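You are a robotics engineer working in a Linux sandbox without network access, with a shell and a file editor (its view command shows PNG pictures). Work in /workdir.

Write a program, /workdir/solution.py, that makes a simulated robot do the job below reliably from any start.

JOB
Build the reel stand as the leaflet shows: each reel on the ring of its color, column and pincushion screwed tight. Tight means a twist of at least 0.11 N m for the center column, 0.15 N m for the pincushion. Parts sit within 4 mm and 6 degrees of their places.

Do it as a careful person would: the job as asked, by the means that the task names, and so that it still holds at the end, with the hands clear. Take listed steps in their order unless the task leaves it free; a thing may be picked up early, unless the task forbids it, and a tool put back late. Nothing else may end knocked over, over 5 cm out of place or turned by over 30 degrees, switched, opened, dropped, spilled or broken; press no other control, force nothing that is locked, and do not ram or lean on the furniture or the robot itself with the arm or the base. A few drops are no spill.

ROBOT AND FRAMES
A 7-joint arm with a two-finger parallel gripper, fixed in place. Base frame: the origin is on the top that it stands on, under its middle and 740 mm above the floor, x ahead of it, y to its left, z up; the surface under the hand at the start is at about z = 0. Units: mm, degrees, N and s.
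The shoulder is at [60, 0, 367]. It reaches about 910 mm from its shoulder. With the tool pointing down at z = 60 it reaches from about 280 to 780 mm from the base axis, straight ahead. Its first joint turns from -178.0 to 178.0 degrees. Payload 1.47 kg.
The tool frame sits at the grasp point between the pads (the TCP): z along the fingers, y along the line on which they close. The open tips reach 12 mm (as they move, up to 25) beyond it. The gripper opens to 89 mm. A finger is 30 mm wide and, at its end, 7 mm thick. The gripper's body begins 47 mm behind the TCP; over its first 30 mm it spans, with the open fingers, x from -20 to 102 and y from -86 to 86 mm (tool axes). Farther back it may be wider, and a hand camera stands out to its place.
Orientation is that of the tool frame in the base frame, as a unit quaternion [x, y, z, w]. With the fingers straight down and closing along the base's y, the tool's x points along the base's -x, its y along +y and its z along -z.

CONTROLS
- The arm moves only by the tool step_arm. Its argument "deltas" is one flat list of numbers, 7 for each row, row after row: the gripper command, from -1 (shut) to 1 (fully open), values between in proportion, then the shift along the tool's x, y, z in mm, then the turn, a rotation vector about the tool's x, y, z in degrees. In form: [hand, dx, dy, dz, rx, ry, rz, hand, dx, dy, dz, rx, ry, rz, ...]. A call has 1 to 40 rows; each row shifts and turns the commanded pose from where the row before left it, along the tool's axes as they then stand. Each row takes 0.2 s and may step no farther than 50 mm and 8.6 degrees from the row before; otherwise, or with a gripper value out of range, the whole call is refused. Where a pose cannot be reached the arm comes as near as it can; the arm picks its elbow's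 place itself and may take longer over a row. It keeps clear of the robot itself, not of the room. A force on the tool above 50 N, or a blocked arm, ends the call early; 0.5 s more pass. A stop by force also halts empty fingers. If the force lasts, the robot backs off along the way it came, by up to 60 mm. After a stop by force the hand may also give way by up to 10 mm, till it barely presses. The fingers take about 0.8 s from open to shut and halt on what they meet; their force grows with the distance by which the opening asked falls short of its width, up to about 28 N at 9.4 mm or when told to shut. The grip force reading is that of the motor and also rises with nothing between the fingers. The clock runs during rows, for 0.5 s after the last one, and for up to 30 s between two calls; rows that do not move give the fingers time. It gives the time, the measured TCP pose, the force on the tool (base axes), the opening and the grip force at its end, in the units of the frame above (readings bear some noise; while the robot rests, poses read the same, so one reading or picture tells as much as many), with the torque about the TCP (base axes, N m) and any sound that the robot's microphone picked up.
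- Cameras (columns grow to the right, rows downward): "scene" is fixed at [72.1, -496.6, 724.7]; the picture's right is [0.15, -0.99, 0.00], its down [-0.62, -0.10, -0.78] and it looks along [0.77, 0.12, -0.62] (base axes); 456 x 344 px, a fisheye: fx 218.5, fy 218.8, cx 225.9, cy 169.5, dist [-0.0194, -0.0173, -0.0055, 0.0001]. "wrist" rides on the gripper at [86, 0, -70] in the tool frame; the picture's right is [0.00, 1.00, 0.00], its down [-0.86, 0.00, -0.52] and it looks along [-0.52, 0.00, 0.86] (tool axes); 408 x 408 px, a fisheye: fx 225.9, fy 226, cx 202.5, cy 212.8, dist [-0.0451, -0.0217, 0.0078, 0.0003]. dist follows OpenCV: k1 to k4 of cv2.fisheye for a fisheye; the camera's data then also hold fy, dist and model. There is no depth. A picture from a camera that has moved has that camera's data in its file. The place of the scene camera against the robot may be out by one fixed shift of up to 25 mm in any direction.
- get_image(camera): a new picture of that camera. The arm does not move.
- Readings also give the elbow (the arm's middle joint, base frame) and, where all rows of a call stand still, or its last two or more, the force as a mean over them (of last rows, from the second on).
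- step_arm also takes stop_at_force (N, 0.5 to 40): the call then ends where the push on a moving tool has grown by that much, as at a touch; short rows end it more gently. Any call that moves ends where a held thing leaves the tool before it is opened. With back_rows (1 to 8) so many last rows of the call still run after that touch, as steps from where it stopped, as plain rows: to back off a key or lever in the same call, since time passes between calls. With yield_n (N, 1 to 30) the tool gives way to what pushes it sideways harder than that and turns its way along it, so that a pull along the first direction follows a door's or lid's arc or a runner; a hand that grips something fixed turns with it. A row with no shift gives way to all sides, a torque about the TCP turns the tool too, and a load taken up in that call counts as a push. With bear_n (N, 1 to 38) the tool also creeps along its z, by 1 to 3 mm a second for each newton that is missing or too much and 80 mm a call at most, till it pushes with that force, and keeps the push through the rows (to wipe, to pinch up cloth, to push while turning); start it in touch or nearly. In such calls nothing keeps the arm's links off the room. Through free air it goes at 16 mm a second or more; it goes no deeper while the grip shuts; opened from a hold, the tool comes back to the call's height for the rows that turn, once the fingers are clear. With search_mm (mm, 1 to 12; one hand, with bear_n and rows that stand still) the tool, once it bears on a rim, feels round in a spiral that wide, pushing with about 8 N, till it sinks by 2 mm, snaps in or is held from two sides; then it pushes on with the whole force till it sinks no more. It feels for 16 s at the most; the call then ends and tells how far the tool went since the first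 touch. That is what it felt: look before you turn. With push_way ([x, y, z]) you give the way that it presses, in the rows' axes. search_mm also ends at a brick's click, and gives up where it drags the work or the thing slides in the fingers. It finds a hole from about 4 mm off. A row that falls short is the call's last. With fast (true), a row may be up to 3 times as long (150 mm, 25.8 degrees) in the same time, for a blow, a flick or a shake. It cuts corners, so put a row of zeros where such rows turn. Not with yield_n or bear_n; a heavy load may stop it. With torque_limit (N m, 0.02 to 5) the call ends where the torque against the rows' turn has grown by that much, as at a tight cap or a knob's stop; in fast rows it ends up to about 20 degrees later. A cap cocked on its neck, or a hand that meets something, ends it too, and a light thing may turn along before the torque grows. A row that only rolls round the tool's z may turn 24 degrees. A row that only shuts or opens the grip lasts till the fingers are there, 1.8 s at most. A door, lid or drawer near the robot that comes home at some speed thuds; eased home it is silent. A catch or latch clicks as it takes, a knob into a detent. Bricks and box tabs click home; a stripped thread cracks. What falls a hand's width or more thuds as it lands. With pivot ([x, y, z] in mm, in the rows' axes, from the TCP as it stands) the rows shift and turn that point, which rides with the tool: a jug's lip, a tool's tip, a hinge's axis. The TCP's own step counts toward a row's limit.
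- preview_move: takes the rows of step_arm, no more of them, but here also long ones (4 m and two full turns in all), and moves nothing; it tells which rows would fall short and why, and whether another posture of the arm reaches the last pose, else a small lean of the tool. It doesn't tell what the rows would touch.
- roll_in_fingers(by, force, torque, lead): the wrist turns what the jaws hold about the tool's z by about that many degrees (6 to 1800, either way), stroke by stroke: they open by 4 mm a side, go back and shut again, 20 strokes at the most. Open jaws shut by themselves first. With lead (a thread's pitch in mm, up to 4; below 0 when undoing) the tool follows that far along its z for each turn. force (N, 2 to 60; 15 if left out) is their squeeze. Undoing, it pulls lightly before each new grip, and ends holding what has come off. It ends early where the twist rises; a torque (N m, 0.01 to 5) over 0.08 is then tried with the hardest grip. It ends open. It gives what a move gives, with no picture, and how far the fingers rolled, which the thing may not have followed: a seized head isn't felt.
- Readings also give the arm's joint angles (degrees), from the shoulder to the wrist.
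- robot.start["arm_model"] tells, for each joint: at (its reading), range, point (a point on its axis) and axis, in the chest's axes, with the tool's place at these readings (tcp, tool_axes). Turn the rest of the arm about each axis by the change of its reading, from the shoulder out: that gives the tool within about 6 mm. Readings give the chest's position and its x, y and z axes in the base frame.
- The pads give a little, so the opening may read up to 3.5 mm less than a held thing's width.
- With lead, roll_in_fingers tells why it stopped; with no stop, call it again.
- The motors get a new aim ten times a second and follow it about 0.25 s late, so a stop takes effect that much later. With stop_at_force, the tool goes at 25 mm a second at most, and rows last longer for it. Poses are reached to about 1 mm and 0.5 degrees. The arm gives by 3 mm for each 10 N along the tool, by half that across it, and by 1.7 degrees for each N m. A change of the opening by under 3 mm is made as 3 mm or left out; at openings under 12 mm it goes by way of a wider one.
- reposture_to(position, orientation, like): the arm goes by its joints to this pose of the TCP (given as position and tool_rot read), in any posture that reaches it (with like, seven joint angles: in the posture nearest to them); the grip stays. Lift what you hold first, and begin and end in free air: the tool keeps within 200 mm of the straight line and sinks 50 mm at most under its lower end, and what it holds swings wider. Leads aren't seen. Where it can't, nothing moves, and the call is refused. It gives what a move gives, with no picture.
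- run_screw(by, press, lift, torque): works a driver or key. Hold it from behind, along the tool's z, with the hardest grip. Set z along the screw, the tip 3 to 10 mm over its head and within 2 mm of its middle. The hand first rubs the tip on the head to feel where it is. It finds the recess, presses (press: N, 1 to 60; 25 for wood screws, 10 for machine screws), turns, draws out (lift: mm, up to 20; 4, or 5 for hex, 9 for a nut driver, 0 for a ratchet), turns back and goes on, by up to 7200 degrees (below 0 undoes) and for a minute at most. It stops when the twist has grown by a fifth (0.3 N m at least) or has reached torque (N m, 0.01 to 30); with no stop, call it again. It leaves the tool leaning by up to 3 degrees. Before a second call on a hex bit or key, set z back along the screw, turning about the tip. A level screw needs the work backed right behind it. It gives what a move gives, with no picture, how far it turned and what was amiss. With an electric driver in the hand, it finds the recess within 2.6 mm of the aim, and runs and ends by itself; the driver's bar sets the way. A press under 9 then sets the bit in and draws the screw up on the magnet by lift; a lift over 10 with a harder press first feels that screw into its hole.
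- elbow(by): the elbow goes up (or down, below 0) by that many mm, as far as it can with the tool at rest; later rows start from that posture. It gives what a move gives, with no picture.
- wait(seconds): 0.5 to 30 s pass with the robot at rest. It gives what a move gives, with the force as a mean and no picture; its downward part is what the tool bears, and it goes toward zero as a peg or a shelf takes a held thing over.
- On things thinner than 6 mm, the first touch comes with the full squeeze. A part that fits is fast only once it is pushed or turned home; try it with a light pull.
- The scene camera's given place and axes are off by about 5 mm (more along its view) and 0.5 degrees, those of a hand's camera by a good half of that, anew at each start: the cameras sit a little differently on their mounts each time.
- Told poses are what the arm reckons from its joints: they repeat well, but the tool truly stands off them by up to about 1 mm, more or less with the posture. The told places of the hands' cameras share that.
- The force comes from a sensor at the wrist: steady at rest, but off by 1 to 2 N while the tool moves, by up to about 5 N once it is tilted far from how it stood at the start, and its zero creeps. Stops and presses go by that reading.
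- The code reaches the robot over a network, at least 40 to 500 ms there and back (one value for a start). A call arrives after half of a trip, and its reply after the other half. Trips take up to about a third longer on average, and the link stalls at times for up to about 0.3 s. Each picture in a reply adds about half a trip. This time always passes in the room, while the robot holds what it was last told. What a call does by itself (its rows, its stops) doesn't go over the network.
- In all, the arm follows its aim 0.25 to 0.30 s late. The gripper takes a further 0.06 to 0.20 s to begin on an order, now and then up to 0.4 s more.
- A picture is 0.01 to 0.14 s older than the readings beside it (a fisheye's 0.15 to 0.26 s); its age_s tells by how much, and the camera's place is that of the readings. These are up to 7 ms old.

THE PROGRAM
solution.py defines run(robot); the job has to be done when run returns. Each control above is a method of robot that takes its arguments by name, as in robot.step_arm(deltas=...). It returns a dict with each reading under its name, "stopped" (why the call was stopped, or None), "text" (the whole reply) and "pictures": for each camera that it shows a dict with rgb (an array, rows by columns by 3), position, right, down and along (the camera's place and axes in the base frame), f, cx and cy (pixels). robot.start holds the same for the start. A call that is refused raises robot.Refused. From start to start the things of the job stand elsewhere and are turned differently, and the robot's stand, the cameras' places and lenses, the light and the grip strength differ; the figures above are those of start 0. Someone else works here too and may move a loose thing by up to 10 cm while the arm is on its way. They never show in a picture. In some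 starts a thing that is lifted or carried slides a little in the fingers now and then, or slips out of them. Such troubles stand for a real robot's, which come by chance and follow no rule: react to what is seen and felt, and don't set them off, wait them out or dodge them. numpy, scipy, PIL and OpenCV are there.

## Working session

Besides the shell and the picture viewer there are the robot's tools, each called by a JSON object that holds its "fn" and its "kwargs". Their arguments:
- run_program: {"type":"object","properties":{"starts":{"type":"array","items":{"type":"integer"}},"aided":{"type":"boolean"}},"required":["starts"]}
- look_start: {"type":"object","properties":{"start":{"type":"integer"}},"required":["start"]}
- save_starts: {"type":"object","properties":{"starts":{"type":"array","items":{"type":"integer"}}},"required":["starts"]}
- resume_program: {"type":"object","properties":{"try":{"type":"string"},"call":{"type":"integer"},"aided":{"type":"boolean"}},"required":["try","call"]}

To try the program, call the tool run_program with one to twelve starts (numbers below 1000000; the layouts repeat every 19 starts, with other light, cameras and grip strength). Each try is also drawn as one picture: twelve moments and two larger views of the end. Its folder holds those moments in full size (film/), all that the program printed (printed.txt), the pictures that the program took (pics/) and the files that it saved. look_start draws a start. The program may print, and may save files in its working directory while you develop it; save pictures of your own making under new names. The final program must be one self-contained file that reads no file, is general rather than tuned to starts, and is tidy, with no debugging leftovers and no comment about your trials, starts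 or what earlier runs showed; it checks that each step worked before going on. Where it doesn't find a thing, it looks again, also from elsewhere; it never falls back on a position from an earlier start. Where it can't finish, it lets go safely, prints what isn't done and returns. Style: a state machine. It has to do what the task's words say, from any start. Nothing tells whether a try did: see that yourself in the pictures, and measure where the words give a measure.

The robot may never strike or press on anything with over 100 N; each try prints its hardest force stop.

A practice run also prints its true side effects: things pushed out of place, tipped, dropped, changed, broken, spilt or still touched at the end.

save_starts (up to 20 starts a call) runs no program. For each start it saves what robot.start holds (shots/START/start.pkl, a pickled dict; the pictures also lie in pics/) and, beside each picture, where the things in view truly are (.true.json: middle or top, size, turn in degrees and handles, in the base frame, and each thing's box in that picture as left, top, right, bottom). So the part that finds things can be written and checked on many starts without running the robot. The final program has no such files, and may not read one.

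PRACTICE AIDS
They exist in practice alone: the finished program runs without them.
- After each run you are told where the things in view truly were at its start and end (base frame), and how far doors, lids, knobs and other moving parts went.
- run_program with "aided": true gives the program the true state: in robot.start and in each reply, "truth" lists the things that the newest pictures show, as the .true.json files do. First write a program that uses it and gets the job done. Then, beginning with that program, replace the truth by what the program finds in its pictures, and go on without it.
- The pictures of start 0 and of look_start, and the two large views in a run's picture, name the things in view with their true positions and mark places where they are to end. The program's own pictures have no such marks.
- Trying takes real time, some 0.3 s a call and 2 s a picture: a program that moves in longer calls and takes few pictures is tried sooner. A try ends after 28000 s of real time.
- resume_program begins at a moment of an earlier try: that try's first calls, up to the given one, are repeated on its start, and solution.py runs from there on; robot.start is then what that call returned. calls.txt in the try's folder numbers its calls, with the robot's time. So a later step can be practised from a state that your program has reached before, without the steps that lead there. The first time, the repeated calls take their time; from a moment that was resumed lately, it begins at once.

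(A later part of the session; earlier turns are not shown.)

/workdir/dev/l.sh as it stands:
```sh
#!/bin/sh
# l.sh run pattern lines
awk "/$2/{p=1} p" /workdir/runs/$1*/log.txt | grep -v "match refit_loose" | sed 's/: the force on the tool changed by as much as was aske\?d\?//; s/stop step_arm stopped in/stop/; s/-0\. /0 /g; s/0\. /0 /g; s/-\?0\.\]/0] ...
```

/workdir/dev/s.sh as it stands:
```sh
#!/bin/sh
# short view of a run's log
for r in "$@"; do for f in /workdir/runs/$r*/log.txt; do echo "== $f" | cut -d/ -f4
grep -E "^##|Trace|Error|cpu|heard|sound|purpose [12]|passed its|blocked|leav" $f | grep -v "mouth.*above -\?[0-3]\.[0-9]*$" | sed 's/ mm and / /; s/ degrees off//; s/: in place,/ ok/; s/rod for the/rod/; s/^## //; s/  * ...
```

```bash
cd /workdir; cat src/g_room.py
```

```text
# ---------------------------------------------------------------- keeping clear

class Box:
    def __init__(self, middle, half, frame=np.eye(3)):
        self.middle, self.half, self.frame = np.array(middle, float), np.array(half, float), frame
        self.reach = length(self.half)

    def gap(self, points):
        over = abs((points - self.middle) @ self.frame) - self.half
        return length(np.maximum(over, 0)) + np.minimum(over.max(-1), 0)

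    def hides(self, points, eye):
        start, rays = (eye - self.middle) @ self.frame, (points - eye) @ self.frame + 1e-9
        low, high = (-self.half - start) / rays, (self.half - start) / rays
        return np.maximum(np.minimum(low, high).max(-1), 0) < np.minimum(np.maximum(low, high).min(-1), 1)


PLINTH = Box([-1, 41, 84], [140, 173, 17])  # the slab that the arm stands on
MAST = np.array([-100.0, 165.0])            # the pole on that slab


def lookout(yaw):
    """A posture that looks out over the table, with the arm drawn in as far as the mast lets it."""
    return np.array([yaw, -29, 0, 148, 0, 41, 0]) + ramp(abs(yaw + 46), 28, 45) * np.array([0, -16, 0, 12, 0, 2, 0])


class Leaflet(Box):
    """The leaning sheet, given by the middle of its front edge and the heading in which it leans."""

    def __init__(self, front, yaw):
        leaning = turn(yaw * UP) @ turn([0, 28.4, 0])
        super().__init__(front + leaning @ [8, 0, 152], [8, 211, 152], leaning)
        self.front, self.yaw = front, yaw

    def moved(self, shift, spin):
        return Leaflet(self.middle + shift + turn(spin) @ (self.front - self.middle), self.yaw + spin[2])

    def fitted(self, views):
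        leaflet = self
        for _ in range(2):
            leaflet = fit(leaflet, views, [8, 8, 0.01, 0.003, 0.003, 2], reaches=(9, 6, 3, 2))
        return leaflet

    def outline(self, view, others=()):
        corners = self.middle + (self.half * [[-1, -1, -1], [-1, 1, -1], [-1, 1, 1], [-1, -1, 1], [-1, -1, -1]]) @ self.frame.T
        points = np.linspace(corners[:-1], corners[1:], 32)[1:-1].reshape(-1, 3)
        keep = view.shows(points)
        return points[keep], np.tile(unit(np.diff(corners, axis=0)), (30, 1))[keep]


def find_leaflet(views, centre):
    """The leaning sheet of the leaflet's size that best fits the paper in the views."""
    plan = floor_plan(centre, 760, 8)
    paper = np.dstack([1.5 * agreement(views, PAPER, plan + h * UP) - agreement(views, TABLE, plan + h * UP)
                       for h in range(0, 241, 40)])
    middle, found = len(plan) // 2, []
    for yaw in np.arange(0, 360, 1.5):
        turned = cv2.warpAffine(paper, cv2.getRotationMatrix2D((middle, middle), -yaw, 1), paper.shape[:2])
        strip, end = cv2.blur(turned, (51, 1)), cv2.blur(turned, (5, 1))
        sheet = np.mean([np.roll(strip[..., k], -max(3 * k, 2), 0) for k in (0, *range(7))], 0)
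        front = np.mean([np.roll(strip[..., 0], k, 0) for k in (1, 3)], 0)
        sides = np.mean([np.roll(end[..., k], (-3 * k, side), (0, 1)) for k in range(4) for side in (-29, 29)], 0)
        score = sheet - 2 * np.maximum(0.3 - sheet, 0) - 0.2 * front - 0.24 * sides
        i, j = np.unravel_index(score.argmax(), score.shape)
        found.append((score[i, j], plan[middle, middle] + turn(yaw * UP) @ [8 * (i - middle), 8 * (j - middle), 0], yaw))
    return Leaflet(*max(found, key=lambda f: f[0])[1:]).fitted(views)


class Ground:
    """Where the table is bare, as the views around a centre show it."""

    def __init__(self, views, centre):
        plan = floor_plan(centre, 600, 10)
        self.corner = plan[0, 0]
        self.bare = (blur(agreement(views, TABLE, plan), 0.7) > 0.55).astype(np.float32)
        self.spots = plan[::2, ::2][cv2.erode(self.bare, np.ones((9, 9)), borderValue=0)[::2, ::2] > 0]

    def height(self, points):
        """The height that the ground may have under these points."""
        return 12 * (1 - sample(self.bare, (points - self.corner)[..., 1::-1] / 10))


def clearance(points, things, pads=0.0):
    """For each set of padded points, its least distance from the things, up to 30."""
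    gaps = np.full(points.shape[:-1], 200.0)
    for thing in things:
        near = ((points - thing.middle) ** 2).sum(-1) < (thing.reach + 60) ** 2
        gaps[near] = np.minimum(gaps[near], thing.gap(points[near]))
    return np.minimum((gaps - pads).min(-1), 30)


def hand_points(opening, held=None):
    """Points on the hand and on what it holds, in the tool frame, and a padding for each."""
    parts = [block_points(block, 6 if k in (0, 1, 4, 5) else 15) for k, block in enumerate(hand_blocks(opening))]
    pads = [np.full(len(part), 0.0 if k in (0, 1, 4, 5) else 5.0) for k, part in enumerate(parts)]
    if held:
        parts.append(held.place + held.shape.rims[:, 0] @ held.frame.T)
        pads.append(np.zeros(len(parts[-1])))
    return np.vstack(parts), np.hstack(pads)


def posed(points, places, frames):
    return places[:, None] + points @ frames.swapaxes(1, 2)


FIT, STAND_UP, SHIFT = range(3)             # what a part is picked up for


class Room:
    """What is known to stand on the table, and which poses of the arm suit it."""

    def __init__(self, chain, scene_camera):
        self.chain, self.camera = chain, Box(scene_camera, [30, 30, 30])
        self.stand = self.leaflet = self.rack = self.ground = None
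        self.loose, self.walls = [], []
        self.failed = []                    # poses of the hand that did not work out

    @property
    def screens(self):
        """The fixed things that are cut out of the pictures."""
        return [PLINTH] + [self.leaflet] * bool(self.leaflet)

    def fence(self):
        """Shuts the work place off: behind the leaflet, under the shelf over it, and far to both sides of the foot."""
        frame, foot = turn(self.leaflet.yaw * UP), self.stand.foot.place
        self.walls = [self.camera, Box(self.leaflet.front + frame @ [400, 0, 400], [200, 900, 400], frame),
                      Box(foot + frame @ [280, 0, 700], [200, 900, 100], frame),
                      *(Box(foot + frame @ [0, side * 810, 400], [900, 200, 400], frame) for side in (-1, 1))]

    def bodies(self, skip=None):
        return [body for body in (self.stand.parts if self.stand else []) + self.loose if body is not skip]

    def things(self, skip=None):
        return self.screens + self.walls + [self.rack] * bool(self.rack) + self.bodies(skip)

    def arm_clearance(self, joints):
        """The distance of the forearm and the wrist from the table and the things on it, and of the elbow from the mast."""
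        points = self.chain.forward(joints)[0]
        flange = points[:, 7] + 190 * unit(points[:, 6] - points[:, 7])
        links = np.concatenate([np.linspace(points[:, 3], points[:, 5], 7, axis=1),
                                np.linspace(points[:, 5], flange, 3, axis=1)], 1)
        upper = np.linspace(points[:, 1, :2], points[:, 2, :2], 6, axis=1)
        return np.min([clearance(links, self.things()[1:], 58.0), links[..., 2].min(1) - 70, length(upper - MAST).min(1) - 72], 0)

    def hand_clearance(self, places, frames, opening, skip=None):
        """The distance of the hand from the things, and of all but its finger tips from the ground."""
        hand, pads = hand_points(opening)
        points = posed(hand, places, frames)
        above = (points[..., 2] - self.ground.height(points))[:, pads > 0].min(1)
        return np.minimum(clearance(points, self.things(skip), pads), above - 3)

    def postures(self, places, frames, now):
        """Joint angles for these poses and how awkward each is; without end where it is out of reach."""
        joints, reached = self.chain.inverse(places, frames)
        cost = abs(joints - now).max(1) / 200 + (joints[:, 6] / 140) ** 8 + (joints[:, 4] / 70) ** 2
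        for shift in (0, -60 * frames[:, :, 2], np.maximum(190 - places[:, 2:], 0) * UP):
            raised, reaches = self.chain.inverse(places + shift, frames, joints)
            reached &= reaches & (raised[:, 3] > 28)
            cost += (ramp(raised[:, 3], 166, 178) + ramp(raised[:, 3], 60, 30)) / 2 + abs(raised[:, 2]) / 60
            cost += ramp(raised[:, 3], FOLDED - 3.5, FOLDED - 0.5)
        for place, frame in self.failed:
            cost += np.interp(length(places - place), [10, 25, 70, 80], [8, 4, 4, 0]) * ramp(length(turn_between(frame, frames)), 30, 10)
        return joints, np.where(reached & (self.arm_clearance(joints) > 8), cost, np.inf)

    def vantage(self, target, distance, floor, earlier, now, held=None, opening=OPEN):
        """A pose from which the camera sees the target, from another side than the earlier eyes did."""
        yaws, leans, more = combos(np.arange(0, 360, 20), (-35, -20, -8, 5, 20, 35), (0, 70)).T
        frames, (hand, pads) = tool_frame(yaws, leans), hand_points(opening, held)
        ways = frames @ SIGHT
        places = target - (distance + more)[:, None] * ways - frames @ CAMERA
        back = np.maximum(0, floor + 8 - posed(hand, places, frames)[..., 2].min(1)) / -ways[:, 2]
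        places = places - back[:, None] * ways
        eyes = places + frames @ CAMERA
        joints, cost = self.postures(places, frames, now)
        cost += abs(leans) / 30 + (more + back) / 60 + sum(5 * ramp(angle(ways, target - eye), 45, 0) for eye in earlier)
        probes = target + np.array([[0, 0, 0], [12, 0, 0], [-12, 0, 0], [0, 12, 0], [0, -12, 0]])[:, None] + 0 * eyes
        for thing in self.things():
            if thing.gap(target) > 8:
                cost += sum(thing.hides(probe, eyes) for probe in probes) * (1.5 if thing in self.screens else 0.5)
        for k in np.argsort(cost)[:np.isfinite(cost).sum()]:
            if clearance(places[k] + hand @ frames[k].T, self.things(), pads) > 20:
                return places[k], frames[k], joints[k]
        raise Trouble("no place to look from")

    def route(self, start, goal, hand, pads, floor):
        """Postures for the arm to swing through from start to goal. The way is raised till it is clear; if that
        does not help, the arm is drawn in before it swings round."""
        direct = np.linspace(start, goal, int((abs(goal - start) / [45, 45, 45, 45, 90, 50, 150]).max()) + 2)
        drawn_in = np.tile([0.0, -27, 0, 160, 0, 47, 0], (len(direct), 1))
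        drawn_in[:, [0, 6]] = np.clip(direct[:, [0, 6]] + direct[:, [2, 4]], -160, 160)
        low, high = np.sort(self.chain.forward(direct)[0][[0, -1], 7, 2])
        for way, ceiling in ((direct, max(high, HIGH) + 60), (np.vstack([start, drawn_in, goal]), 520)):
            for height in np.arange(low, ceiling, 20):
                postures = np.vstack([start, self.chain.raised(way, height), goal])
                if self.is_clear(postures, hand, pads, floor):
                    return postures[1:][abs(np.diff(postures, axis=0)).max(1) > 0.3]
        raise Trouble("no clear way for the arm")

    def is_clear(self, postures, hand, pads, floor):
        """Whether the arm and its hand keep off all things while they swing through these postures.
        But for the first and the last leg, the hand also stays above the floor."""
        path = np.linspace(postures[:-1], postures[1:], 12, axis=1).reshape(-1, 7)
        links, _, frames = self.chain.forward(path)
        swept = posed(hand, links[:, 7], frames)
        if swept[12:-12, :, 2].min() < floor:
            return False
        for gaps in (self.arm_clearance(path), clearance(swept, self.walls, pads) + 20):
            if gaps.min() < min(gaps[0] - 4, gaps[-1] - 4, 5):
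                return False
        gaps = clearance(swept, [thing for thing in self.things() if thing not in self.walls], pads)
        first, last = np.minimum([gaps[0] - 3, gaps[-1] - 3], 14)
        return gaps[:12].min() > first and gaps[-12:].min() > last and gaps[12:-12].min() > max(min(first, last), 8)

    def grasps(self, body, step, views, now):
        """Ways to take a body, the best first: cost, lean, pose, joints, opening and the way to lift it."""
        flips = [body.axis] + [-body.axis] * (body.shape is ROD or body.shape in REELS.values())
        ways = []
        for axis in flips:
            frame = turn(bearing(axis) * UP) @ turn([0, angle(axis, UP), 0])
            yaws, leans, heights = combos(np.arange(0, 360, 10), (0, -15, 15, -30, 30, -45, 45, -60, 60, -75, 75, -90, 90), step.grips).T
            frames = frame @ tool_frame(yaws, leans)
            places = body.middle + np.outer(heights - body.shape.height / 2, axis)
            ways += [(p, f, lean, axis, step.grips.index(h)) for p, f, lean, h in zip(places, frames, leans, heights)
                     if f[2, 2] < -0.3 and abs(f[2, 1]) < (0.75 if abs(axis[2]) > 0.5 else 0.55)]
        places, frames, leans, axes, ranks = (np.array(column) for column in zip(*ways))
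        tips = block_points(hand_blocks(step.width + 6)[0], 30)
        tips = np.vstack([tips, tips * [1, -1, 1]])
        ground = body.lowest + (7 if body.shape is PLATE else 0.7 if body.shape is ROD else 2)
        rises = UP - frames[:, :, 1] * frames[:, 2:, 1]
        places += np.maximum(0, ground - posed(tips, places, frames)[..., 2].min(1))[:, None] * rises / rises[:, 2:]
        line = body.place + np.outer(np.arange(0, 61.0 if body.shape is COLUMN else body.shape.height), body.axis)
        local = (line - places[:, None]) @ frames
        cover = ((abs(local[..., 0]) < 15) & (abs(local[..., 2] - tip_reach(step.width) + 18) < 18)).sum(1)
        joints, cost = self.postures(places, frames, now)
        cost += abs(leans) / 25 + angle(frames[:, :, 2], -UP) / 45 + 0.2 * ranks + 2 * ramp(cover, 22, 4) + 3 * abs(frames[:, 2, 1])
        cost += 0.06 * length((places - body.middle)[:, :2]) * (abs(body.axis[2]) < 0.5)
        prints = posed(hand_points(step.width + 15)[0], places, frames)
        low = prints[..., 2] < 8
        doubt = np.zeros(low.shape)
        doubt[low] = ramp(agreement(views, TABLE, prints[low] * [1, 1, 0] + 4 * UP), 0.5, 0.2)
        cost += (8 if body.shape is ROD else 1) * doubt.max(1)
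        cost[cover < 4] = np.inf
        keep, found = np.flatnonzero(np.isfinite(cost)), []
        for opening in (min(step.width + 15, OPEN), step.width + 8):
            hand, pads = hand_points(opening)
            gaps = self.hand_clearance(places[keep], frames[keep], opening, body)
            good = (gaps > 0) & (clearance(posed(hand, places[keep], frames[keep]), [body], pads / 2) > 1)
            for k, gap in zip(keep[good], gaps[good]):
                held = Body(body.shape, body.middle - body.shape.height / 2 * axes[k],
                            body.frame if body.shape.fold else tipped(axes[k]))
                found.append(Grasp(cost[k] + 2.5 * ramp(gap, 12, 1) + (opening < step.width + 9), leans[k], places[k], frames[k],
                                   joints[k], opening, held.within(places[k], frames[k])))
        return sorted(found, key=lambda grasp: grasp.cost)

    def way_out(self, grasp, body):
        """The shift that frees a grasped body from under an overhang, so that it can be lifted; or None."""
        hand, pads = hand_points(grasp.opening, grasp.held)
        points, rises = grasp.place + hand @ grasp.frame.T, np.outer(np.arange(10, 100, 15), UP)[:, None]
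        if clearance(points + rises, [PLINTH], pads).min() > 4:
            return np.zeros(3)
        slides, ways = combos((12, 20, 30, 45), bearing(-grasp.frame[:, 2]) + np.array([-30, 0, 30])).T
        shifts = slides[:, None] * (heading(ways) + 0.3 * UP)
        gaps = [clearance(points + shift + rises, self.things(body), pads).min() for shift in shifts]
        return shifts[np.argmax(gaps)] if max(gaps) > 2 else None

    def placings(self, held, width, goals, now, skip=None):
        """The best of the goals (bodies) for a held part: its cost, the goal, and the hand's pose and joints there."""
        frames = np.array([goal.frame @ held.frame.T for goal in goals])
        places = np.array([goal.place for goal in goals]) - frames @ held.place
        joints, cost = self.postures(places, frames, now)
        gaps = self.hand_clearance(places, frames, width + 9, skip)
        cost = np.where(gaps > 0, cost + 2.5 * ramp(gaps, 12, 0), np.inf)
        cost += [(goal.tilt > 60) * angle(goal.axis, (SHOULDER - goal.place) * [1, 1, 0]) / 40 for goal in goals]
        eyes = places + frames @ CAMERA + 30 * UP
        for body in self.bodies(skip):
            cost += 1.5 * body.hides(np.array([goal.place * [1, 1, 0] + max(goal.place[2], DECK + 8) * UP for goal in goals]), eyes) \
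                * (body.gap(goals[0].middle) > 6)
        k = cost.argmin()
        return cost[k], goals[k], places[k], frames[k], joints[k]

    def home(self, step):
        """The part of a step at its final place on the stand."""
        return Body(step.shape, step.spot + step.home * UP).carried(self.stand.foot.place, self.stand.foot.frame)

    def seats(self, step):
        """The part of a step where it is let go on the stand, turned in all the ways that fit."""
        return [self.home(step).moved((step.rest - step.home) * UP, spin * UP) for spin in range(0, 360, 120 if step.shape.fold else 10)]

    def berths(self, body, near, skip=None):
        """A body, tilted as it is, on the best free spots of the table between the arm's base and the wall."""
        spots, found, inward = self.ground.spots, [], heading(self.leaflet.yaw)
        room = np.min([thing.gap(spots + 25 * UP) for thing in self.things(skip)], 0)
        cost = length(spots - near) / 400 + 3 * ramp(room, 110, 30) + 1.5 * ramp((spots - self.leaflet.front) @ inward, -60, 20)
        cost += abs(length(spots - SHOULDER * [1, 1, 0]) - (560 if body.tilt > 60 else 440)) / 80
        cost += 20 * ramp((spots - SHOULDER) @ inward, -20, -40)
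        for _ in range(4):
            spot = spots[cost.argmin()]
            cost += 3 * (length(spots - spot) < 70)
            found += [body.moved((spot - body.middle) * [1, 1, 0] - body.lowest * UP, spin * UP)
                      for spin in np.arange(0, 360, 20) + bearing(SHOULDER - spot) - bearing(body.axis)]
        return found

    def goals(self, purpose, step, part, skip=None):
        """Where a part may go: on the stand, upright on the table, or elsewhere on the table as it lies."""
        if purpose == FIT:
            return self.seats(step)
        return self.berths(Body(part.shape, part.place) if purpose == STAND_UP else part, part.middle, skip)

    def plan(self, body, step, views, now):
        """The best grasp of a body, what it is taken for, and the shift that frees it; or None."""
        upright = Body(step.shape, step.grips[0] * UP, turn([180, 0, 0]))
        again = 1.5 + 3 * step.pickups + min(self.placings(upright, step.width, self.seats(step), now, body)[0], 5)
        purposes = [(FIT, 0, step.lean), (STAND_UP, again, 50 if body.shape is not ROD else -1), (SHIFT, again + 2 + 4 * step.pickups, 90)]
        options = [(grasp.cost + extra, purpose, grasp) for grasp in self.grasps(body, step, views, now)
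                   for purpose, extra, lean in purposes if abs(grasp.lean) <= lean]
        best, tried = (np.inf,), set()
        for cost, purpose, grasp in sorted(options, key=lambda option: option[0]):
            kind = (purpose, grasp.lean, round(grasp.held.place[2] / 3))
            if cost < best[0] and kind not in tried and (shift := self.way_out(grasp, body)) is not None:
                tried.add(kind)
                goals = self.goals(purpose, step, grasp.held.carried(grasp.place, grasp.frame), body)
                best = min(best, (cost + self.placings(grasp.held, step.width, goals, now, body)[0], grasp, purpose, shift),
                           key=lambda plan: plan[0])
        return best[1:] if best[0] < np.inf else None

    def presses(self, body, now):
        """Poses of the shut hand with its tips on top of a body, their joints, and how awkward each is."""
        lying, crests = body.tilt > 60, []
        for along in (0, -0.3, 0.3) if lying else (0,):
            plumb = body.middle + along * body.shape.height * body.axis + np.outer(np.arange(0, body.reach, 0.5), UP)
            crests.append(plumb[body.gap(plumb) < 0.5][-1])
        which, yaws, leans, sides = combos(range(len(crests)), np.arange(0, 360, 20), (0, -20, 20, -40, 40, -60, 60), (0, -4, 4)).T
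        frames, touch = tool_frame(yaws, leans), np.c_[-15 * np.sign(leans), sides, tip_reach(0) + 0 * sides]
        places = np.array(crests)[which.astype(int)] - (frames @ touch[..., None])[..., 0]
        joints, cost = self.postures(places, frames, now)
        gaps = self.hand_clearance(places, frames, 0, body)
        cost += abs(leans) / 15 + abs(sides) / 4 + (which > 0) + 2 * ramp(gaps, 8, 0)
        keep = (gaps > 0) & np.isfinite(cost)
        return places[keep], frames[keep], joints[keep], cost[keep]

    def tug(self, body, now):
        """The press and the shift that best drag a body into the open. One that lies rolls by half of a sideways shift."""
        places, frames, joints, cost = self.presses(body, now)
        spans, ways = combos((26, 40, 60), np.arange(0, 360, 20) + bearing(body.axis)).T
        shifts = spans[:, None] * heading(ways)
        rolls = (shifts - np.outer(shifts @ body.axis, body.axis)) * (body.tilt > 60)
        rims = body.place + body.shape.rims[::7, 0] @ body.frame.T + (shifts - rolls / 2)[:, None]
        room = np.min([thing.gap(rims) for thing in self.things(body)], 0).clip(max=30)
        room += 50 * ramp(length((rims - SHOULDER)[..., :2]), 100, 240) - self.ground.height(rims) * 4 / body.shape.radius
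        cost = cost[:, None] + abs(frames[:, :, 1] @ rolls.T) / 10 + spans / 30 - (room.mean(1) + room.min(1)) / 3
        cost += 100 * (length(rolls) > 27)
        for k, j in zip(*np.unravel_index(cost.argsort(axis=None)[:300], cost.shape)):
            way = places[k] + np.outer((0.3, 0.6, 1), shifts[j])
            if self.hand_clearance(way, frames[[k] * 3], 0, body).min() > 0:
                return places[k], frames[k], joints[k], shifts[j]
        raise Trouble("the hand cannot get at it")


class Grasp:
    """A pose of the hand at a part. Lean is the angle between the two, held the part in the tool frame."""

    def __init__(self, cost, lean, place, frame, joints, opening, held):
        self.cost, self.lean, self.place, self.frame = cost, lean, place, frame
        self.joints, self.opening, self.held = joints, opening, held
```

```bash
cd /workdir; cat src/f_find.py; dev/s.sh 028_start21; cat dev/hook.py
```

```text
# ---------------------------------------------------------------- finding things

SLIDING = [4, 4, 0.01, 0.003, 0.003, 4]     # slack of a thing that stands flat


def agreement(views, tone, points):
    """The share of the views that show this tone at these points."""
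    total, seen = 0, 0.5
    for view in views:
        pixels = view.pixels(points)
        total, seen = total + sample(view.tones[tone], pixels), seen + sample(view.usable, pixels)
    return total / seen


def floor_plan(centre, reach, step):
    """A square grid of points on the table."""
    span = np.arange(-reach, reach + 1, step)
    return combos(centre[0] + span, centre[1] + span, [0]).reshape(len(span), len(span), 3)


def edge_match(body, views, others=(), shifts=np.zeros((1, 3))):
    """How well the edges in the views follow a body's outline, up to 1, for each of some small shifts."""
    total, count = np.zeros(len(shifts)), 12
    for view in views:
        points, tangents = body.outline(view, others)
        pixels, normals = view.trace(points, tangents)
        doubled = np.stack([normals[:, 0] ** 2 - normals[:, 1] ** 2, 2 * normals.prod(1)], 1)
        grain = sample(view.soft_grain, pixels + np.tensordot(shifts, view.pixel_rates(points), (1, 1)))
        total, count = total + (grain * doubled).sum((1, 2)), count + len(pixels)
    return total / count


def match(body, views, others=(), shifts=np.zeros((1, 3))):
    """How well the views show a body's edges and colours, from 0 to about 1, for each of some small shifts."""
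    tones = {}
    for view in views:
        points, expected = body.surface(view, others)
        pixels = view.pixels(points) + np.tensordot(shifts, view.pixel_rates(points), (1, 1))
        for tone in set(expected):
            tones.setdefault(tone, []).append(sample(view.tones[tone], pixels[:, expected == tone]))
    shares = {tone: np.hstack(found).mean(1) for tone, found in tones.items()}
    colour = (shares.get(body.shape.cue[0], 0) + np.mean(list(shares.values()) or [0], 0)) / 2
    return 0.75 * edge_match(body, views, others, shifts) + 0.45 * colour


def best_views(views, point, count):
    return sorted((v for v in views if v.shows(point)), key=lambda v: length(v.eye - point))[:count]


def on_bare_top(views, points):
    """How well the views agree that these points lie on the table or on a board."""
    return np.minimum(1, agreement(views, TABLE, points) + agreement(views, BROWN, points))


def seeds(shape, views, centre, reach, others):
    """Places where the views agree on the shape's cue, the best first."""
    tone, spot, size = shape.cue
    step = 3 if size < 6 else 6
    plan = floor_plan(centre, reach, step)
    ground = 0.2 + blur(on_bare_top(views, plan + 4 * UP), (shape.radius + 15) / step) ** 2
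    levels = {round((level + spot[2] * np.cos(np.radians(tilt)) + 0.8 * shape.radius * np.sin(np.radians(tilt))) / 8) * 8
              for tilt, _, supports in shape.rests for level in supports}
    found = []
    for level in levels:
        share = agreement(views, tone, plan + level * UP)
        peaks = (blur(share, size / step * 0.7) - blur(share, size / step * 3)) * ground
        if shape is PLATE:
            holes = cv2.dilate(peaks, np.ones((2, 2)))
            peaks = blur(np.max([np.min([np.roll(holes, (-41 / step * heading(spin + k)[:2]).round().astype(int), (0, 1))
                                         for k in (0, 120, 240)], 0) for spin in range(0, 120, 5)], 0), 0.8)
        for i, j in np.argwhere((peaks == cv2.dilate(peaks, np.ones((5, 5)))) & (peaks > 0.02)):
            found.append((peaks[i, j], plan[i, j] + level * UP))
    places = []
    for _, place in sorted(found, key=lambda f: -f[0])[:300]:
        if all(length((place - p)[:2]) > 10 for p in places) and all(body.gap(place) > 2 for body in others):
            places.append(place)
    return places


def settle(body, views, others=()):
    """Fits a body that is roughly placed. One that stands upright keeps its height."""
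    if body.shape is PLATE:
        body = max((body.moved(0, spin * body.axis) for spin in range(0, 120, 6)), key=lambda b: match(b, views, others)[0])
    for _ in range(2):
        body = fit(body, views, SLIDING if body.tilt < 0.5 and body.shape is not ROD else [4, 4, 2, 4, 4, 4], others)
    return body


def seat_in_fingers(part, view, place, frame):
    """The pose of a held part, which may have slid or turned. A turn about its own axis or a slide downward is
    readily believed; any other change has to match much better."""
    slides = combos(np.arange(-9, 9.1, 1.5), [0], np.arange(-15, 24.1, 1.5)) @ frame.T
    spins = [spin * part.axis for spin in (np.arange(-16, 17, 2) if part.shape.fold else [0])]
    swings = [side * swing * frame[:, 1] for swing in (*range(3, 24, 3), *range(24, 61, 6)) for side in (-1, 1)]
    turned = [part.moved((turn(spin) - np.eye(3)) @ (part.middle - place - 10 * frame[:, 2]), spin) for spin in spins + swings]
    swung = np.arange(len(turned))[:, None] >= len(spins)
    moved = swung | (length(slides) > 1.6)
    odd = swung | moved & (np.minimum(angle(slides, -UP), angle(slides, frame[:, 2])) > 14)
    scores = np.array([match(body, [view], (), slides) for body in turned])
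    scores -= 0.002 * (length(slides) + length(np.array(spins + swings))[:, None]) * (1 + odd) + 0.04 * slides.any(1)
    scores -= odd * (0.03 + 0.012 * abs(slides @ unit(part.middle - view.eye)))
    slid = (scores - 0.08 - 0.15 * odd)[moved].max() > scores[~moved].max()
    k, j = np.unravel_index(np.where(moved == slid, scores, -1).argmax(), scores.shape)
    part = turned[k].moved(slides[j])
    if slid:
        return fit(part, [view], [0.3, 0.1, 0.4, 0.1, 0.3, 1], (), (3, 2, 2), frame)
    return fit(part, [view], [0.1, 0.1, 0.03, 0.02, 0.05, 1], (), (3, 2, 2), frame) if part.shape.fold else part


def search(shape, seed, views, others, rests):
    """The pose of a shape that best explains the views, with its cue near the seed, and its score."""
    span = np.arange(-12, 12.1, 3 if shape.radius > 5 else 2)
    tried = []
    for tilt, count, supports in rests:
        for yaw in np.arange(count) * 360 / count / (shape.fold if shape.fold and not tilt else 1):
            frame = turn(yaw * UP) @ turn([0, tilt, 0])
            body = Body(shape, seed - frame @ shape.cue[1], frame)
            body = body.moved(-body.lowest * UP)
            for levels in [supports] if count > 1 else np.reshape(supports, (-1, 1)):
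                shifts = combos(span, span, levels)
                scores = match(body, views, shifts=shifts)
                tried.append((scores.max() + 0.03 * (not tilt), body.moved(shifts[scores.argmax()])))
    fitted = []
    for _, body in sorted(tried, key=lambda t: -t[0])[:3]:
        if body.tilt > 60:
            slides = np.outer(np.linspace(-0.5, 0.5, 31) * shape.height, body.axis * [1, 1, 0])
            body = body.moved(slides[match(body, views, others, slides).argmax()])
        body = settle(body, views, others)
        around = body.middle * [1, 1, 0] + 4 * UP + (shape.radius + 22) * heading(np.arange(0, 360, 15))
        doubt = (body.lowest < -5) + 0.02 * (body.tilt > 3) + 0.3 * ramp(on_bare_top(views, around).mean(), 0.4, 0.1)
        if shape is THIMBLE:
            doubt += agreement(views, WHITE, body.middle * [1, 1, 0] + 4 * UP + 22 * heading(np.arange(0, 360, 15))).mean()
        fitted.append((match(body, views, others)[0] - doubt, body))
    return max(fitted, key=lambda f: f[0])


def find(shape, views, centre, reach, others=(), wanted=1):
    """The best matches of a shape within reach of a centre, with their scores. Its usual way to lie is tried first."""
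    places, found = seeds(shape, views, centre, reach, others)[:4 + 3 * wanted], []
    for rests in (shape.rests[:1], shape.rests):
        for seed in places:
            sure = [body for score, body in found if score > shape.sure]
            if len(sure) < wanted and all(body.gap(seed) > 8 for body in sure) and best_views(views, seed, 1):
                score, body = search(shape, seed, best_views(views, seed, 4), others, rests)
                if all(other.gap(body.middle) > 0 for other in others):
                    found.append((score, body))
    found.sort(key=lambda f: -f[0])
    return [f for k, f in enumerate(found) if all(f[1].gap(better.middle) > 3 for _, better in found[:k])]


028_start21
P 2 [ -65. 16. 6. 161. 5. -8. -100.];P 1 [ 41. 47. 3. 133. 2. -45. -3.];centre column ok, 0.42 N m;rod green reel ok 0.1 4.2;rod red reel ok;BADFIT [ 0 1 -3];SLID [ 0 -1 -3] left 3;rod blue reel ok;green reel ok;red reel ok;blue reel ok;P 1 [-86. 7. -4. 162. 8. 41. 2.];BADFIT [-2 1 2];P 1 [-85. 22. -3. 144. 4. 14. 84.];thimble ok;top plate ok;P 1 [-41. 7. -1. 159. -20. 42. -9.];heard: thud;pincushion: not at its place;pincushion: it is not to be seen;SLID [0 0 5] left 5;SLID [0 0 4] left 4;SLID [1 0 5] left 5;SLID [0 0 4] left 5;SLID [0 0 4] left 4;SLID [1 1 4] left 5;SLID [0 0 4] left 4;SLID [0 0 5] left 5;SLID [0 0 4] left 4;SLID [0 0 5] left 5;SLID [0 0 4] left 4;SLID [1 0 5] left 5;SLID [0 0 5] left 5;SLID [0 1 5] left 5;SLID [0 1 4] left 4;SLID [0 0 4] left 5;SLID [0 0 4] left 4;SLID [0 1 5] left 5;SLID [0 0 5] left 5;SLID [1 0 5] left 5;SLID [0 1 4] left 4;SLID [1 1 4] left 4;SLID [0 0 4] left 4;pincushion: it does not go on;SLID [0 0 5] left 5;SLID [1 0 5] left 5;SLID [0 0 5] left 5;SLID [0 1 5] left 5;SLID [0 1 4] left 4;SLID [0 0 5] left 5;SLID [0 0 4] left 4;SLID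 [0 0 5] left 5;SLID [0 1 5] left 5;SLID [0 1 4] left 4;SLID [0 0 4] left 5;SLID [0 0 5] left 5;SLID [0 1 5] left 5;SLID [0 0 5] left 5;SLID [0 0 4] left 4;SLID [1 0 4] left 5;SLID [0 1 5] left 5;SLID [0 1 4] left 5;3 SLID [1 0 4] left 5;SLID [0 0 4] left 5;SLID [1 1 5] left 5;pincushion: it does not go on;SLID [1 0 5] left 5;SLID [1 1 5] left 5;pincushion: it does not go on;SLID [ 2 0 -1] left 2;pincushion: it does not go on;SLID [ 2 1 -1] left 2;SLID [0 0 4] left 3;SLID [-1 0 2] left 3;SLID [-1 0 3] left 3;SLID [0 0 3] left 3;SLID [-1 -1 3] left 3;2 SLID [0 0 3] left 3;SLID [0 0 2] left 2;3 SLID [0 0 3] left 3;SLID [ 0 -1 2] left 2;SLID [-1 0 3] left 3;2 SLID [0 0 2] left 2;4 SLID [0 0 3] left 3;SLID [-1 0 2] left 2;pincushion: it does not go on;SLID [-1 -1 2] left 3;SLID [0 1 2] left 2;5 SLID [0 0 3] left 3;SLID [ 0 -1 2] left 2;SLID [-1 0 3] left 3;2 SLID [0 0 3] left 3;SLID [0 0 2] left 2;pincushion: it does not go on;SLID [0 0 3] left 3;2 pincushion: it does not go on;BADFIT [ 3 0 -1];Not done: pincushion.;cpu 297;


# ================= dev hook =================
HELD = []
import copy, pickle, time, traceback, sys, os
np.set_printoptions(precision=1, suppress=True, linewidth=200)
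class Spy:
    def __init__(s, robot):
        s.r, s.start, s.Refused, s.rec, s.truth, s.t, s.n = robot, robot.start, robot.Refused, [], robot.start.get('truth'), 0, 0
    def __getattr__(s, name):
        f = getattr(s.r, name)
        def call(**k):
            try: o = f(**k)
            except s.Refused as e:
                s.rec.append((name, str(e))); LOG('   REFUSED', name, str(e)[:80]); raise
            s.n += 1; s.t = o.get('t', s.t); r = dict(o)
            if o.get('pictures'):
                s.truth = o.get('truth'); r['pictures'] = {c: dict(p, rgb=cv2.imencode('.png', p['rgb'])[1]) for c, p in o['pictures'].items()}
            if o.get('stopped'): LOG('   stop', name, o['stopped'][:70], np.array(o['position']), np.array(o['contact_force']), np.round(o['wrist_torque'], 2).tolist(), o['width'])
            for l in o.get('text', '').split('\n'):
                if 'sound' in l or 'heard' in l or 'rolled' in l: LOG('   ', l[:160])
            s.rec.append((name, r)); return o
        return call
LINES = []
def LOG(*a):
    LINES.append(' '.join(f'{x:.2f}' if isinstance(x, float) else str(x) for x in a))
    if os.environ.get('ECHO'): sys.__stdout__.write(LINES[-1] + '\n')
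TN = {'foot': 'stand foot', 'centre column': 'center column', 'rod': 'brass rod', 'thimble': 'thimble', 'top plate': 'top plate', 'pincushion': 'pincushion'}
def vs_truth(spy, b):
    L = [t for t in spy.truth or [] if t['name'] == TN.get(b.shape.name, 'cotton reel')]
    if not L: return ''
    c = b.middle + 7.5 * UP * (b.shape is FOOT); t = min(L, key=lambda t: length(c - t['centre']))
    return f"T{c - t['centre']} tilt {b.tilt:.0f}/{t['tilt']}"
def in_tool(spy, arm, b):
    L = [t for t in spy.truth or [] if t['name'] == TN.get(b.shape.name, 'cotton reel')]
    if not L: return ''
    t = min(L, key=lambda t: length(b.middle - t['centre'])); return (t['centre'] - arm.place) @ arm.frame
_print = print
def print(*a):
    LOG('##', *a)
    if 'Not done' in str(a[0]) or 'built' in str(a[0]): _print(*a)
class Dev(Job):
    def run(self):
        state = self.find_foot
        while state:
            LOG(f'[{self.robot.n} {self.robot.t:.0f}s]', state.__name__, self.steps[0].name if self.steps else '')
            try: state = state()
            except Exception as trouble:
                if not isinstance(trouble, (Trouble, self.robot.Refused)): LOG(traceback.format_exc()); _print(traceback.format_exc()[-500:])
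                state = None if state == self.park else self.note(trouble)
        print(f"Not done: {', '.join(step.name for step in self.steps)}." if self.steps else "The reel stand is built.")
    def measure_foot(self):
        r = Job.measure_foot(self); LOG('  mount', np.round(self.mount, 2).tolist(), len(self.views), vs_truth(self.robot, self.room.stand.foot), [(l.front, round(l.yaw)) for l in self.room.screens[1:]]); return r
    def survey(self):
        r = Job.survey(self); LOG('  loose', [(b.shape.name[:4], b.middle.round().astype(int).tolist(), round(b.tilt)) for b in self.room.loose]); return r
    def pick(self):
        LOG('  part', self.part.middle, vs_truth(self.robot, self.part))
        r = Job.pick(self); LOG('  held', self.held.middle, round(angle(self.held.axis, -UP), 1), 'w', self.arm.width, 'purpose', self.purpose, self.arm.joints.round()); return r
    def refit_held(self, view):
        h = self.held; p = Job.refit_held(self, view); tt = in_tool(self.robot, self.arm, p)
        HELD.append((self.robot.n, self.step.name, h.place, h.frame, self.mount, 1))
        if len(tt) and length(tt - h.middle) > 2.3: LOG('## SLID', (tt - h.middle).round().astype(int), 'left %.0f' % length(tt - self.held.middle))
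        elif len(tt) and length(tt - self.held.middle) > 2.3: LOG('## BADFIT', (tt - self.held.middle).round().astype(int))
        LOG('  inhand', self.held.middle - h.middle, turn_between(np.eye(3), self.held.frame @ h.frame.T), 'm', float(match(p, [view])[0]), vs_truth(self.robot, p)); return p
    def refit_stand(self, views, others=()):
        s = self.room.stand; ok = Job.refit_stand(self, views, others); n = self.room.stand
        LOG('  stand', (n.middle - s.middle)[:2], round(turn_between(s.foot.frame, n.foot.frame)[2], 1), 'm', float(match(n, views, [*others, *self.room.loose])[0]), ok, vs_truth(self.robot, n.foot)); return ok
    def refit_rods(self, views):
        Job.refit_rods(self, views); R = [r for r in self.room.stand.parts if r.shape is ROD]
        if R: LOG('  rods', *[f'{(r.top - r.place)[:2]} {vs_truth(self.robot, r)}' for r in R])
    def lower(self, goal, mouth):
        a = Job.lower(self, goal, mouth); LOG('  lower: mouth', mouth[:2], 'above', float(a)); return a
    def let_go(self):
        LOG('  letgo', self.held.carried(self.arm.place, self.arm.frame).place if self.held else '', self.arm.joints.round()); Job.let_go(self)
_find = find
def find(shape, *a, **k):
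    r = _find(shape, *a, **k); LOG('   find', shape.name, [(round(float(s), 2), b.middle.round().astype(int).tolist(), round(b.tilt)) for s, b in r[:3]]); return r
_match = match
def match(body, views, *a, **k):
    r = _match(body, views, *a, **k); f = sys._getframe(1).f_code.co_name
    if f in ('pick', 'check', 'review', 'refit_loose') and len(r) == 1: LOG('   match', f, body.shape.name, float(r[0]))
    return r
def run(robot):
    spy = Spy(robot); t0 = time.process_time()
    try: Dev(spy).run()
    except Exception:
        LOG(traceback.format_exc()); _print(traceback.format_exc()[-700:])
    LOG('cpu', round(time.process_time() - t0))
    if not os.environ.get('REPLAY'):
        open('log.txt', 'w').write('\n'.join(LINES) + '\n'); pickle.dump((robot.start, spy.rec), open('rec.pkl', 'wb')); pickle.dump(HELD, open('held.pkl', 'wb'))
```

```bash
cd /workdir; dev/l.sh 028_start21 "begin_step pincushion" 110; cat dev/replay.py; ls runs/028_start21 runs/028_start21/film
```

```text
[701 1190s] begin_step pincushion
[701 1190s] locate pincushion
 stand [ 0 -0.7] -0.20 m 0.75 True T[ 0.3 -0.2 -0.4] tilt 0/0
 find pincushion [(0.88, [150, -129, 31], 0)]
[711 1202s] pick pincushion
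 part [ 149.6 -129.1 30.5] T[-0.4 -0.1 -0.5] tilt 0/0
 match pick pincushion 0.83
 held [2.9 0 5. ] 30.00 w 55.30 purpose 1 [-41. 7. -1. 159. -20 42. -9.]
[723 1225s] set_down pincushion
 inhand [ 0 0 0] [0 0 0] m 0.82 T[0 0.1 -0.3] tilt 0/0
 inhand [ 0 0 0] [0 0 0] m 0.89 T[-0.3 0.3 0.1] tilt 0/0
 stop row 19 [410 264.2 28.3] [-0.2 0.6 0.1] [-0.12, 0.02, 0.04] 55.30
 letgo [409.9 264.3 0 ] [ 37. 46. 1. 102. -3. 62. -2.]
[738 1250s] locate pincushion
 find pincushion [(1.0, [410, 265, 23], 0)]
[751 1268s] pick pincushion
 part [410.1 264.5 22.5] T[ 0.1 0.5 -0.5] tilt 0/0
 match pick pincushion 0.93
 held [-0.6 0 5.5] 0.00 w 54.40 purpose 0 [ 34. 26. 3. 134. -4. 20 -100]
[763 1289s] insert pincushion
 inhand [0 0 0] [0 0 0] m 0.88 T[-0.4 -0.5 -0.4] tilt 0/2
 stand [0.1 0.5] 0.70 m 0.65 True T[ 0.4 0.2 -0.4] tilt 0/0
 inhand [0 0 0] [ 0 0 0] m 0.86 T[-0.7 -0.6 -0.1] tilt 0/3
 stand [ 0.2 -0.1] -0.00 m 0.66 True T[ 0.6 0.1 -0.4] tilt 0/0
 stop row 9 [290 -35.4 143. ] [-1. 1.2 0.2] [-0.07, -0.03, 0.0] 54.40
 lower: mouth [0 0] above 3.50
 inhand [ 0 0 0] [ 0 0 0] m 0.85 T[-0.3 0 -0.9] tilt 0/2
 stand [-0.2 -0.1] -0.10 m 0.69 True T[ 0.4 0 -0.4] tilt 0/0
 stop row 8 [290.2 -35.6 143.3] [-0.5 0.7 -0.2] [-0.03, 0.0, 0.0] 54.40
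 lower: mouth [0 0] above 3.80
 inhand [0 0 0] [0 0 0] m 0.86 T[-0.6 -0.2 -0.6] tilt 0/3
 stand [0.1 0.1] 0.10 m 0.66 True T[ 0.5 0.1 -0.4] tilt 0/0
 inhand [0 0 0] [ 0 0 0] m 0.86 T[-0.4 -0.1 -0.7] tilt 0/2
 stand [0.3 0.2] 0.00 m 0.76 True T[ 0.8 0.2 -0.4] tilt 0/0
 stop row 8 [291.5 -34.1 143.5] [-0.5 0.4 0.7] [-0.04, -0.02, 0.0] 54.40
 lower: mouth [1. 1.] above 4.00
 inhand [0 0 0] [ 0 0 0] m 0.85 T[-1.2 -0.5 -0.2] tilt 0/2
 stand [-0.4 0 ] -0.00 m 0.76 True T[ 0.4 0.2 -0.4] tilt 0/0
 inhand [0 0 0] [ 0 0 0] m 0.86 T[-0.6 -0.5 -0.6] tilt 0/3
 stand [ 0 0] 0.10 m 0.66 True T[ 0.4 0.2 -0.4] tilt 0/0
 stop row 10 [288.7 -36.1 139.2] [0.2 0.3 0 ] [-0.06, -0.01, -0.01] 54.40
 lower: mouth [-1. -1.] above -0.30
[795 1332s] screw pincushion
 heard: thud
 fingers rolled: 120.0
 stop roll_in_fingers the jaws are shut, and hold nothing [289.1 -36. 140.3] [ 0 0.6 -0.2] [-0.11, 0.01, 0.0] 0.00
 fingers rolled: 0.0
[803 1351s] tighten pincushion
 stop row 1: the held thing left the tool; the commanded pose is [289.5 -36. 140.4] [-0.5 0.1 -0.1] [-0.02, -0.08, -0.01] 0.00
 stop row 1: the held thing left the tool; the commanded pose is [289.2 -36. 140.4] [-0.2 0.5 -0.2] [-0.06, -0.03, 0.0] 0.00
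 letgo [-29. -25. 28. 176. 24. 29. 84.]
[844 1401s] check pincushion
 stand [-0.2 0.1] -0.30 m 0.84 True T[ 0.3 0.3 -0.4] tilt 0/0
 match check pincushion 0.15
## pincushion: not at its place
 find pincushion []
[852 1410s] begin_step pincushion
[852 1410s] locate pincushion
[852 1410s] seek pincushion
 find pincushion [(0.58, [-96, -312, 22], 0), (0.5, [-53, -371, 22], 0), (0.23, [-5, -275, 49], 0)]
[862 1424s] locate pincushion
 find pincushion [(0.41, [-99, -308, 26], 108), (0.37, [-67, -337, 33], 112), (0.37, [-181, -349, 25], 122)]
[872 1446s] locate pincushion
[872 1446s] seek pincushion
 find pincushion [(0.45, [-96, -307, 26], 103), (0.42, [-118, -430, 24], 118), (0.36, [-62, -345, 28], 114)]
[881 1464s] locate pincushion
[881 1464s] seek pincushion
 find pincushion [(0.6, [266, 218, 28], 139), (0.14, [306, 180, 49], 0)]
[895 1494s] locate pincushion
 find pincushion [(0.49, [267, 220, 26], 54)]
[904 1508s] locate pincushion
[904 1508s] seek pincushion
 find pincushion [(0.73, [2, -322, 35], 17), (0.68, [-23, -283, 36], 16), (0.56, [268, 216, 24], 17)]
[913 1524s] locate pincushion
 find pincushion [(0.45, [-96, -314, 23], 0), (0.39, [-62, -384, 26], 113), (0.35, [-116, -435, 34], 120)]
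[925 1549s] locate pincushion
[925 1549s] seek pincushion
 find pincushion [(0.51, [-198, -329, 26], 28), (0.5, [-207, -298, 33], 20), (0.49, [-98, -305, 27], 88)]
[936 1569s] locate pincushion
[936 1569s] seek pincushion
 find pincushion [(0.58, [266, 220, 25], 57), (0.07, [303, 229, 49], 0), (0.05, [231, 253, 49], 0)]
[951 1598s] locate pincushion
[951 1598s] seek pincushion
 find pincushion [(0.71, [437, 613, 33], 22), (0.62, [336, 48, 35], 33), (0.49, [282, 216, 23], 0)]
[962 1621s] locate pincushion
 find pincushion [(0.22, [415, 737, 38], 124), (0.13, [425, 629, 38], 31)]
[976 1646s] locate pincushion
[976 1646s] seek pincushion
 find pincushion [(0.47, [-93, -308, 31], 107), (0.4, [-76, -398, 22], 0), (0.39, [-121, -422, 37], 125)]
[991 1677s] locate pincushion
[991 1677s] seek pincushion
 find pincushion [(0.65, [269, 217, 23], 32), (0.54, [316, -20, 36], 95), (0.45, [363, 188, 49], 0)]
[1003 1704s] locate pincushion
 stand [0.1 0.2] -0.10 m 0.80 True T[ 0.3 0.4 -0.4] tilt 0/0
 find pincushion [(0.31, [273, -76, 29], 124), (0.23, [216, -130, 40], 55), (0.21, [184, 19, 38], 31)]
[1012 1719s] locate pincushion
[1012 1719s] seek pincushion
 find pincushion [(0.5, [264, 221, 23], 0), (0.18, [328, -98, 27], 88), (0.15, [197, 250, 49], 0)]
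[1022 1737s] locate pincushion
[1022 1737s] seek pincushion
## pincushion: it is not to be seen
[1022 1737s] recover pincushion
 letgo [ 99. 14. 4. 137. -12. 63. -8.]
[1026 1750s] locate pincushion
[1026 1750s] seek pincushion
 find pincushion [(0.61, [-95, -310, 22], 0), (0.53, [-38, -356, 30], 0), (0.31, [-1, -335, 49], 0)]
[1040 1771s] locate pincushion
 find pincushion [(0.44, [-113, -305, 37], 120), (0.38, [-186, -350, 34], 93), (0.3, [-156, -320, 36], 120)]
[1050 1793s] locate pincushion
[1050 1793s] seek pincushion
"""replay(run) runs the current source on the recorded replies; stop=call number raises Stop and returns the job."""
import sys,os,glob,pickle; os.environ['REPLAY']='1'
sys.path.insert(0,'/workdir/dev'); from mont import mont
exec(''.join(open(f).read() for f in sorted(glob.glob('/workdir/src/*.py'))+['/workdir/dev/hook.py']))
exec(open('/workdir/dev/data.py').read().split("def draw")[1].split("NAMES")[0].join(["def draw",""]))
class Stop(BaseException): pass
class Fake:
    class Refused(Exception): pass
    def __init__(s,run,stop=10**9):
        s.start,s.rec=pickle.load(open(glob.glob(f'/workdir/runs/{run}*/rec.pkl')[0],'rb')); s.k=0; s.n=0; s.stop=stop
    def __getattr__(s,name):
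        def call(**k):
            if s.n>=s.stop or s.k>=len(s.rec) or s.rec[s.k][0]!=name: raise Stop(f'{s.n} {name}')
            r=s.rec[s.k][1]; s.k+=1
            if isinstance(r,str): raise s.Refused(r)
            s.n+=1
            if r.get('pictures'): r=dict(r,pictures={c:dict(p,rgb=cv2.imdecode(p['rgb'],1)) for c,p in r['pictures'].items()})
            return r
        return call
def replay(run,stop=10**9):
    job=Dev(Spy(Fake(run,stop)))
    try: job.run()
    except Stop as e: _print('stopped at',e)
    return job
def pictures(run):
    """call number -> (picture, width, place, frame, truth)"""
    f=Fake(run); out={}; n=0; last=f.start
    for name,r in f.rec:
        if isinstance(r,str): continue
        n+=1
        if 'width' in r: last=r
        if r.get('pictures'):
            p=r['pictures']['wrist']; out[n]=(dict(p,rgb=cv2.imdecode(p['rgb'],1)),last['width'],np.array(last['position']),Rotation.from_quat(last['tool_rot']).as_matrix(),r.get('truth'))
    return out
def mount_of(run):
    return np.array(eval([l for l in open(glob.glob(f'/workdir/runs/{run}*/log.txt')[0]) if 'mount' in l][-1].split('mount')[1].split(']')[0]+']'))
runs/028_start21:
calls.txt
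film
film.png
held.pkl
log.txt
pics
printed.txt
rec.pkl
solution.py

runs/028_start21/film:
00_0s.png
01_72s.png
02_134s.png
03_273s.png
04_473s.png
05_799s.png
06_988s.png
07_1347s.png
08_1661s.png
09_2268s.png
10_2647s.png
11_3020s.png
```

```bash
cd /workdir; cat dev/calls.py; python3 dev/calls.py 028_start21 786 804 | cut -c1-220; cat runs/028_start21/printed.txt | tail -5 | cut -c1-600
```

```text
import sys,pickle,glob,numpy as np
run,a,b=sys.argv[1],int(sys.argv[2]),int(sys.argv[3]); every=int(sys.argv[4]) if len(sys.argv)>4 else 1
start,rec=pickle.load(open(glob.glob(f'/workdir/runs/{run}*/rec.pkl')[0],'rb')); n=0
for name,r in rec:
    if isinstance(r,str):
        if a<=n<=b: print('refused',name)
        continue
    n+=1
    if a<=n<=b and 'position' in r and (n%every==0 or name!='step_arm' or r['stopped']): print(n,name[:4],*np.round(r['position'],1),'|',*np.round(r['joint angles']).astype(int),'|',r['width'],*np.round(r['contact_force']).astype(int),(r['stopped'] or '')[8:50])
786 step 291.5 -34.1 143.5 | -10 -24 2 176 2 28 -54 | 54.4 0 0 1 in row 8: the force on the tool changed by
787 step 291.6 -34.0 155.7 | -10 -28 1 175 2 32 -54 | 54.4 0 1 -1 
788 step 291.2 -34.1 156.3 | -10 -28 1 175 2 33 -54 | 54.4 0 1 -1 
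790 step 288.7 -36.6 155.8 | -10 -29 1 176 1 32 -54 | 54.4 0 1 -1 
791 step 288.8 -36.1 155.9 | -10 -29 2 176 1 32 -54 | 54.4 0 1 -1 
793 step 288.8 -36.1 155.9 | -10 -29 2 176 1 32 -54 | 54.4 0 1 -1 
794 step 288.7 -36.1 139.2 | -10 -24 2 177 1 26 -54 | 54.4 0 0 0 in row 10: the force on the tool changed b
795 step 288.7 -36.1 139.2 | -10 -24 2 177 1 26 -54 | 54.4 0 0 0 
796 roll 288.3 -35.8 139.0 | -23 -24 21 176 19 28 54 | 66.8 0 1 -1 
797 step 288.3 -35.8 138.9 | -23 -24 21 176 19 28 54 | 63.9 0 1 0 
798 step 288.3 -35.8 138.9 | -23 -24 21 176 19 28 54 | 63.9 0 1 -1 
799 step 289.3 -35.9 138.7 | -24 -24 21 176 18 28 54 | 63.9 0 1 0 
800 roll 289.1 -36.0 140.3 | -24 -24 21 176 18 29 54 | 0.0 0 1 0  are shut, and hold nothing
801 step 289.3 -36.0 139.9 | -24 -24 21 176 18 28 54 | 63.9 0 0 0 
802 step 289.3 -36.0 140.0 | -24 -24 21 176 18 28 54 | 63.9 -1 0 0 
803 step 289.4 -35.9 140.0 | -24 -24 21 176 18 28 54 | 63.9 0 1 0 
804 step 289.5 -35.9 140.0 | -24 -24 21 176 18 28 54 | 63.9 0 1 0 
Not done: pincushion.
```

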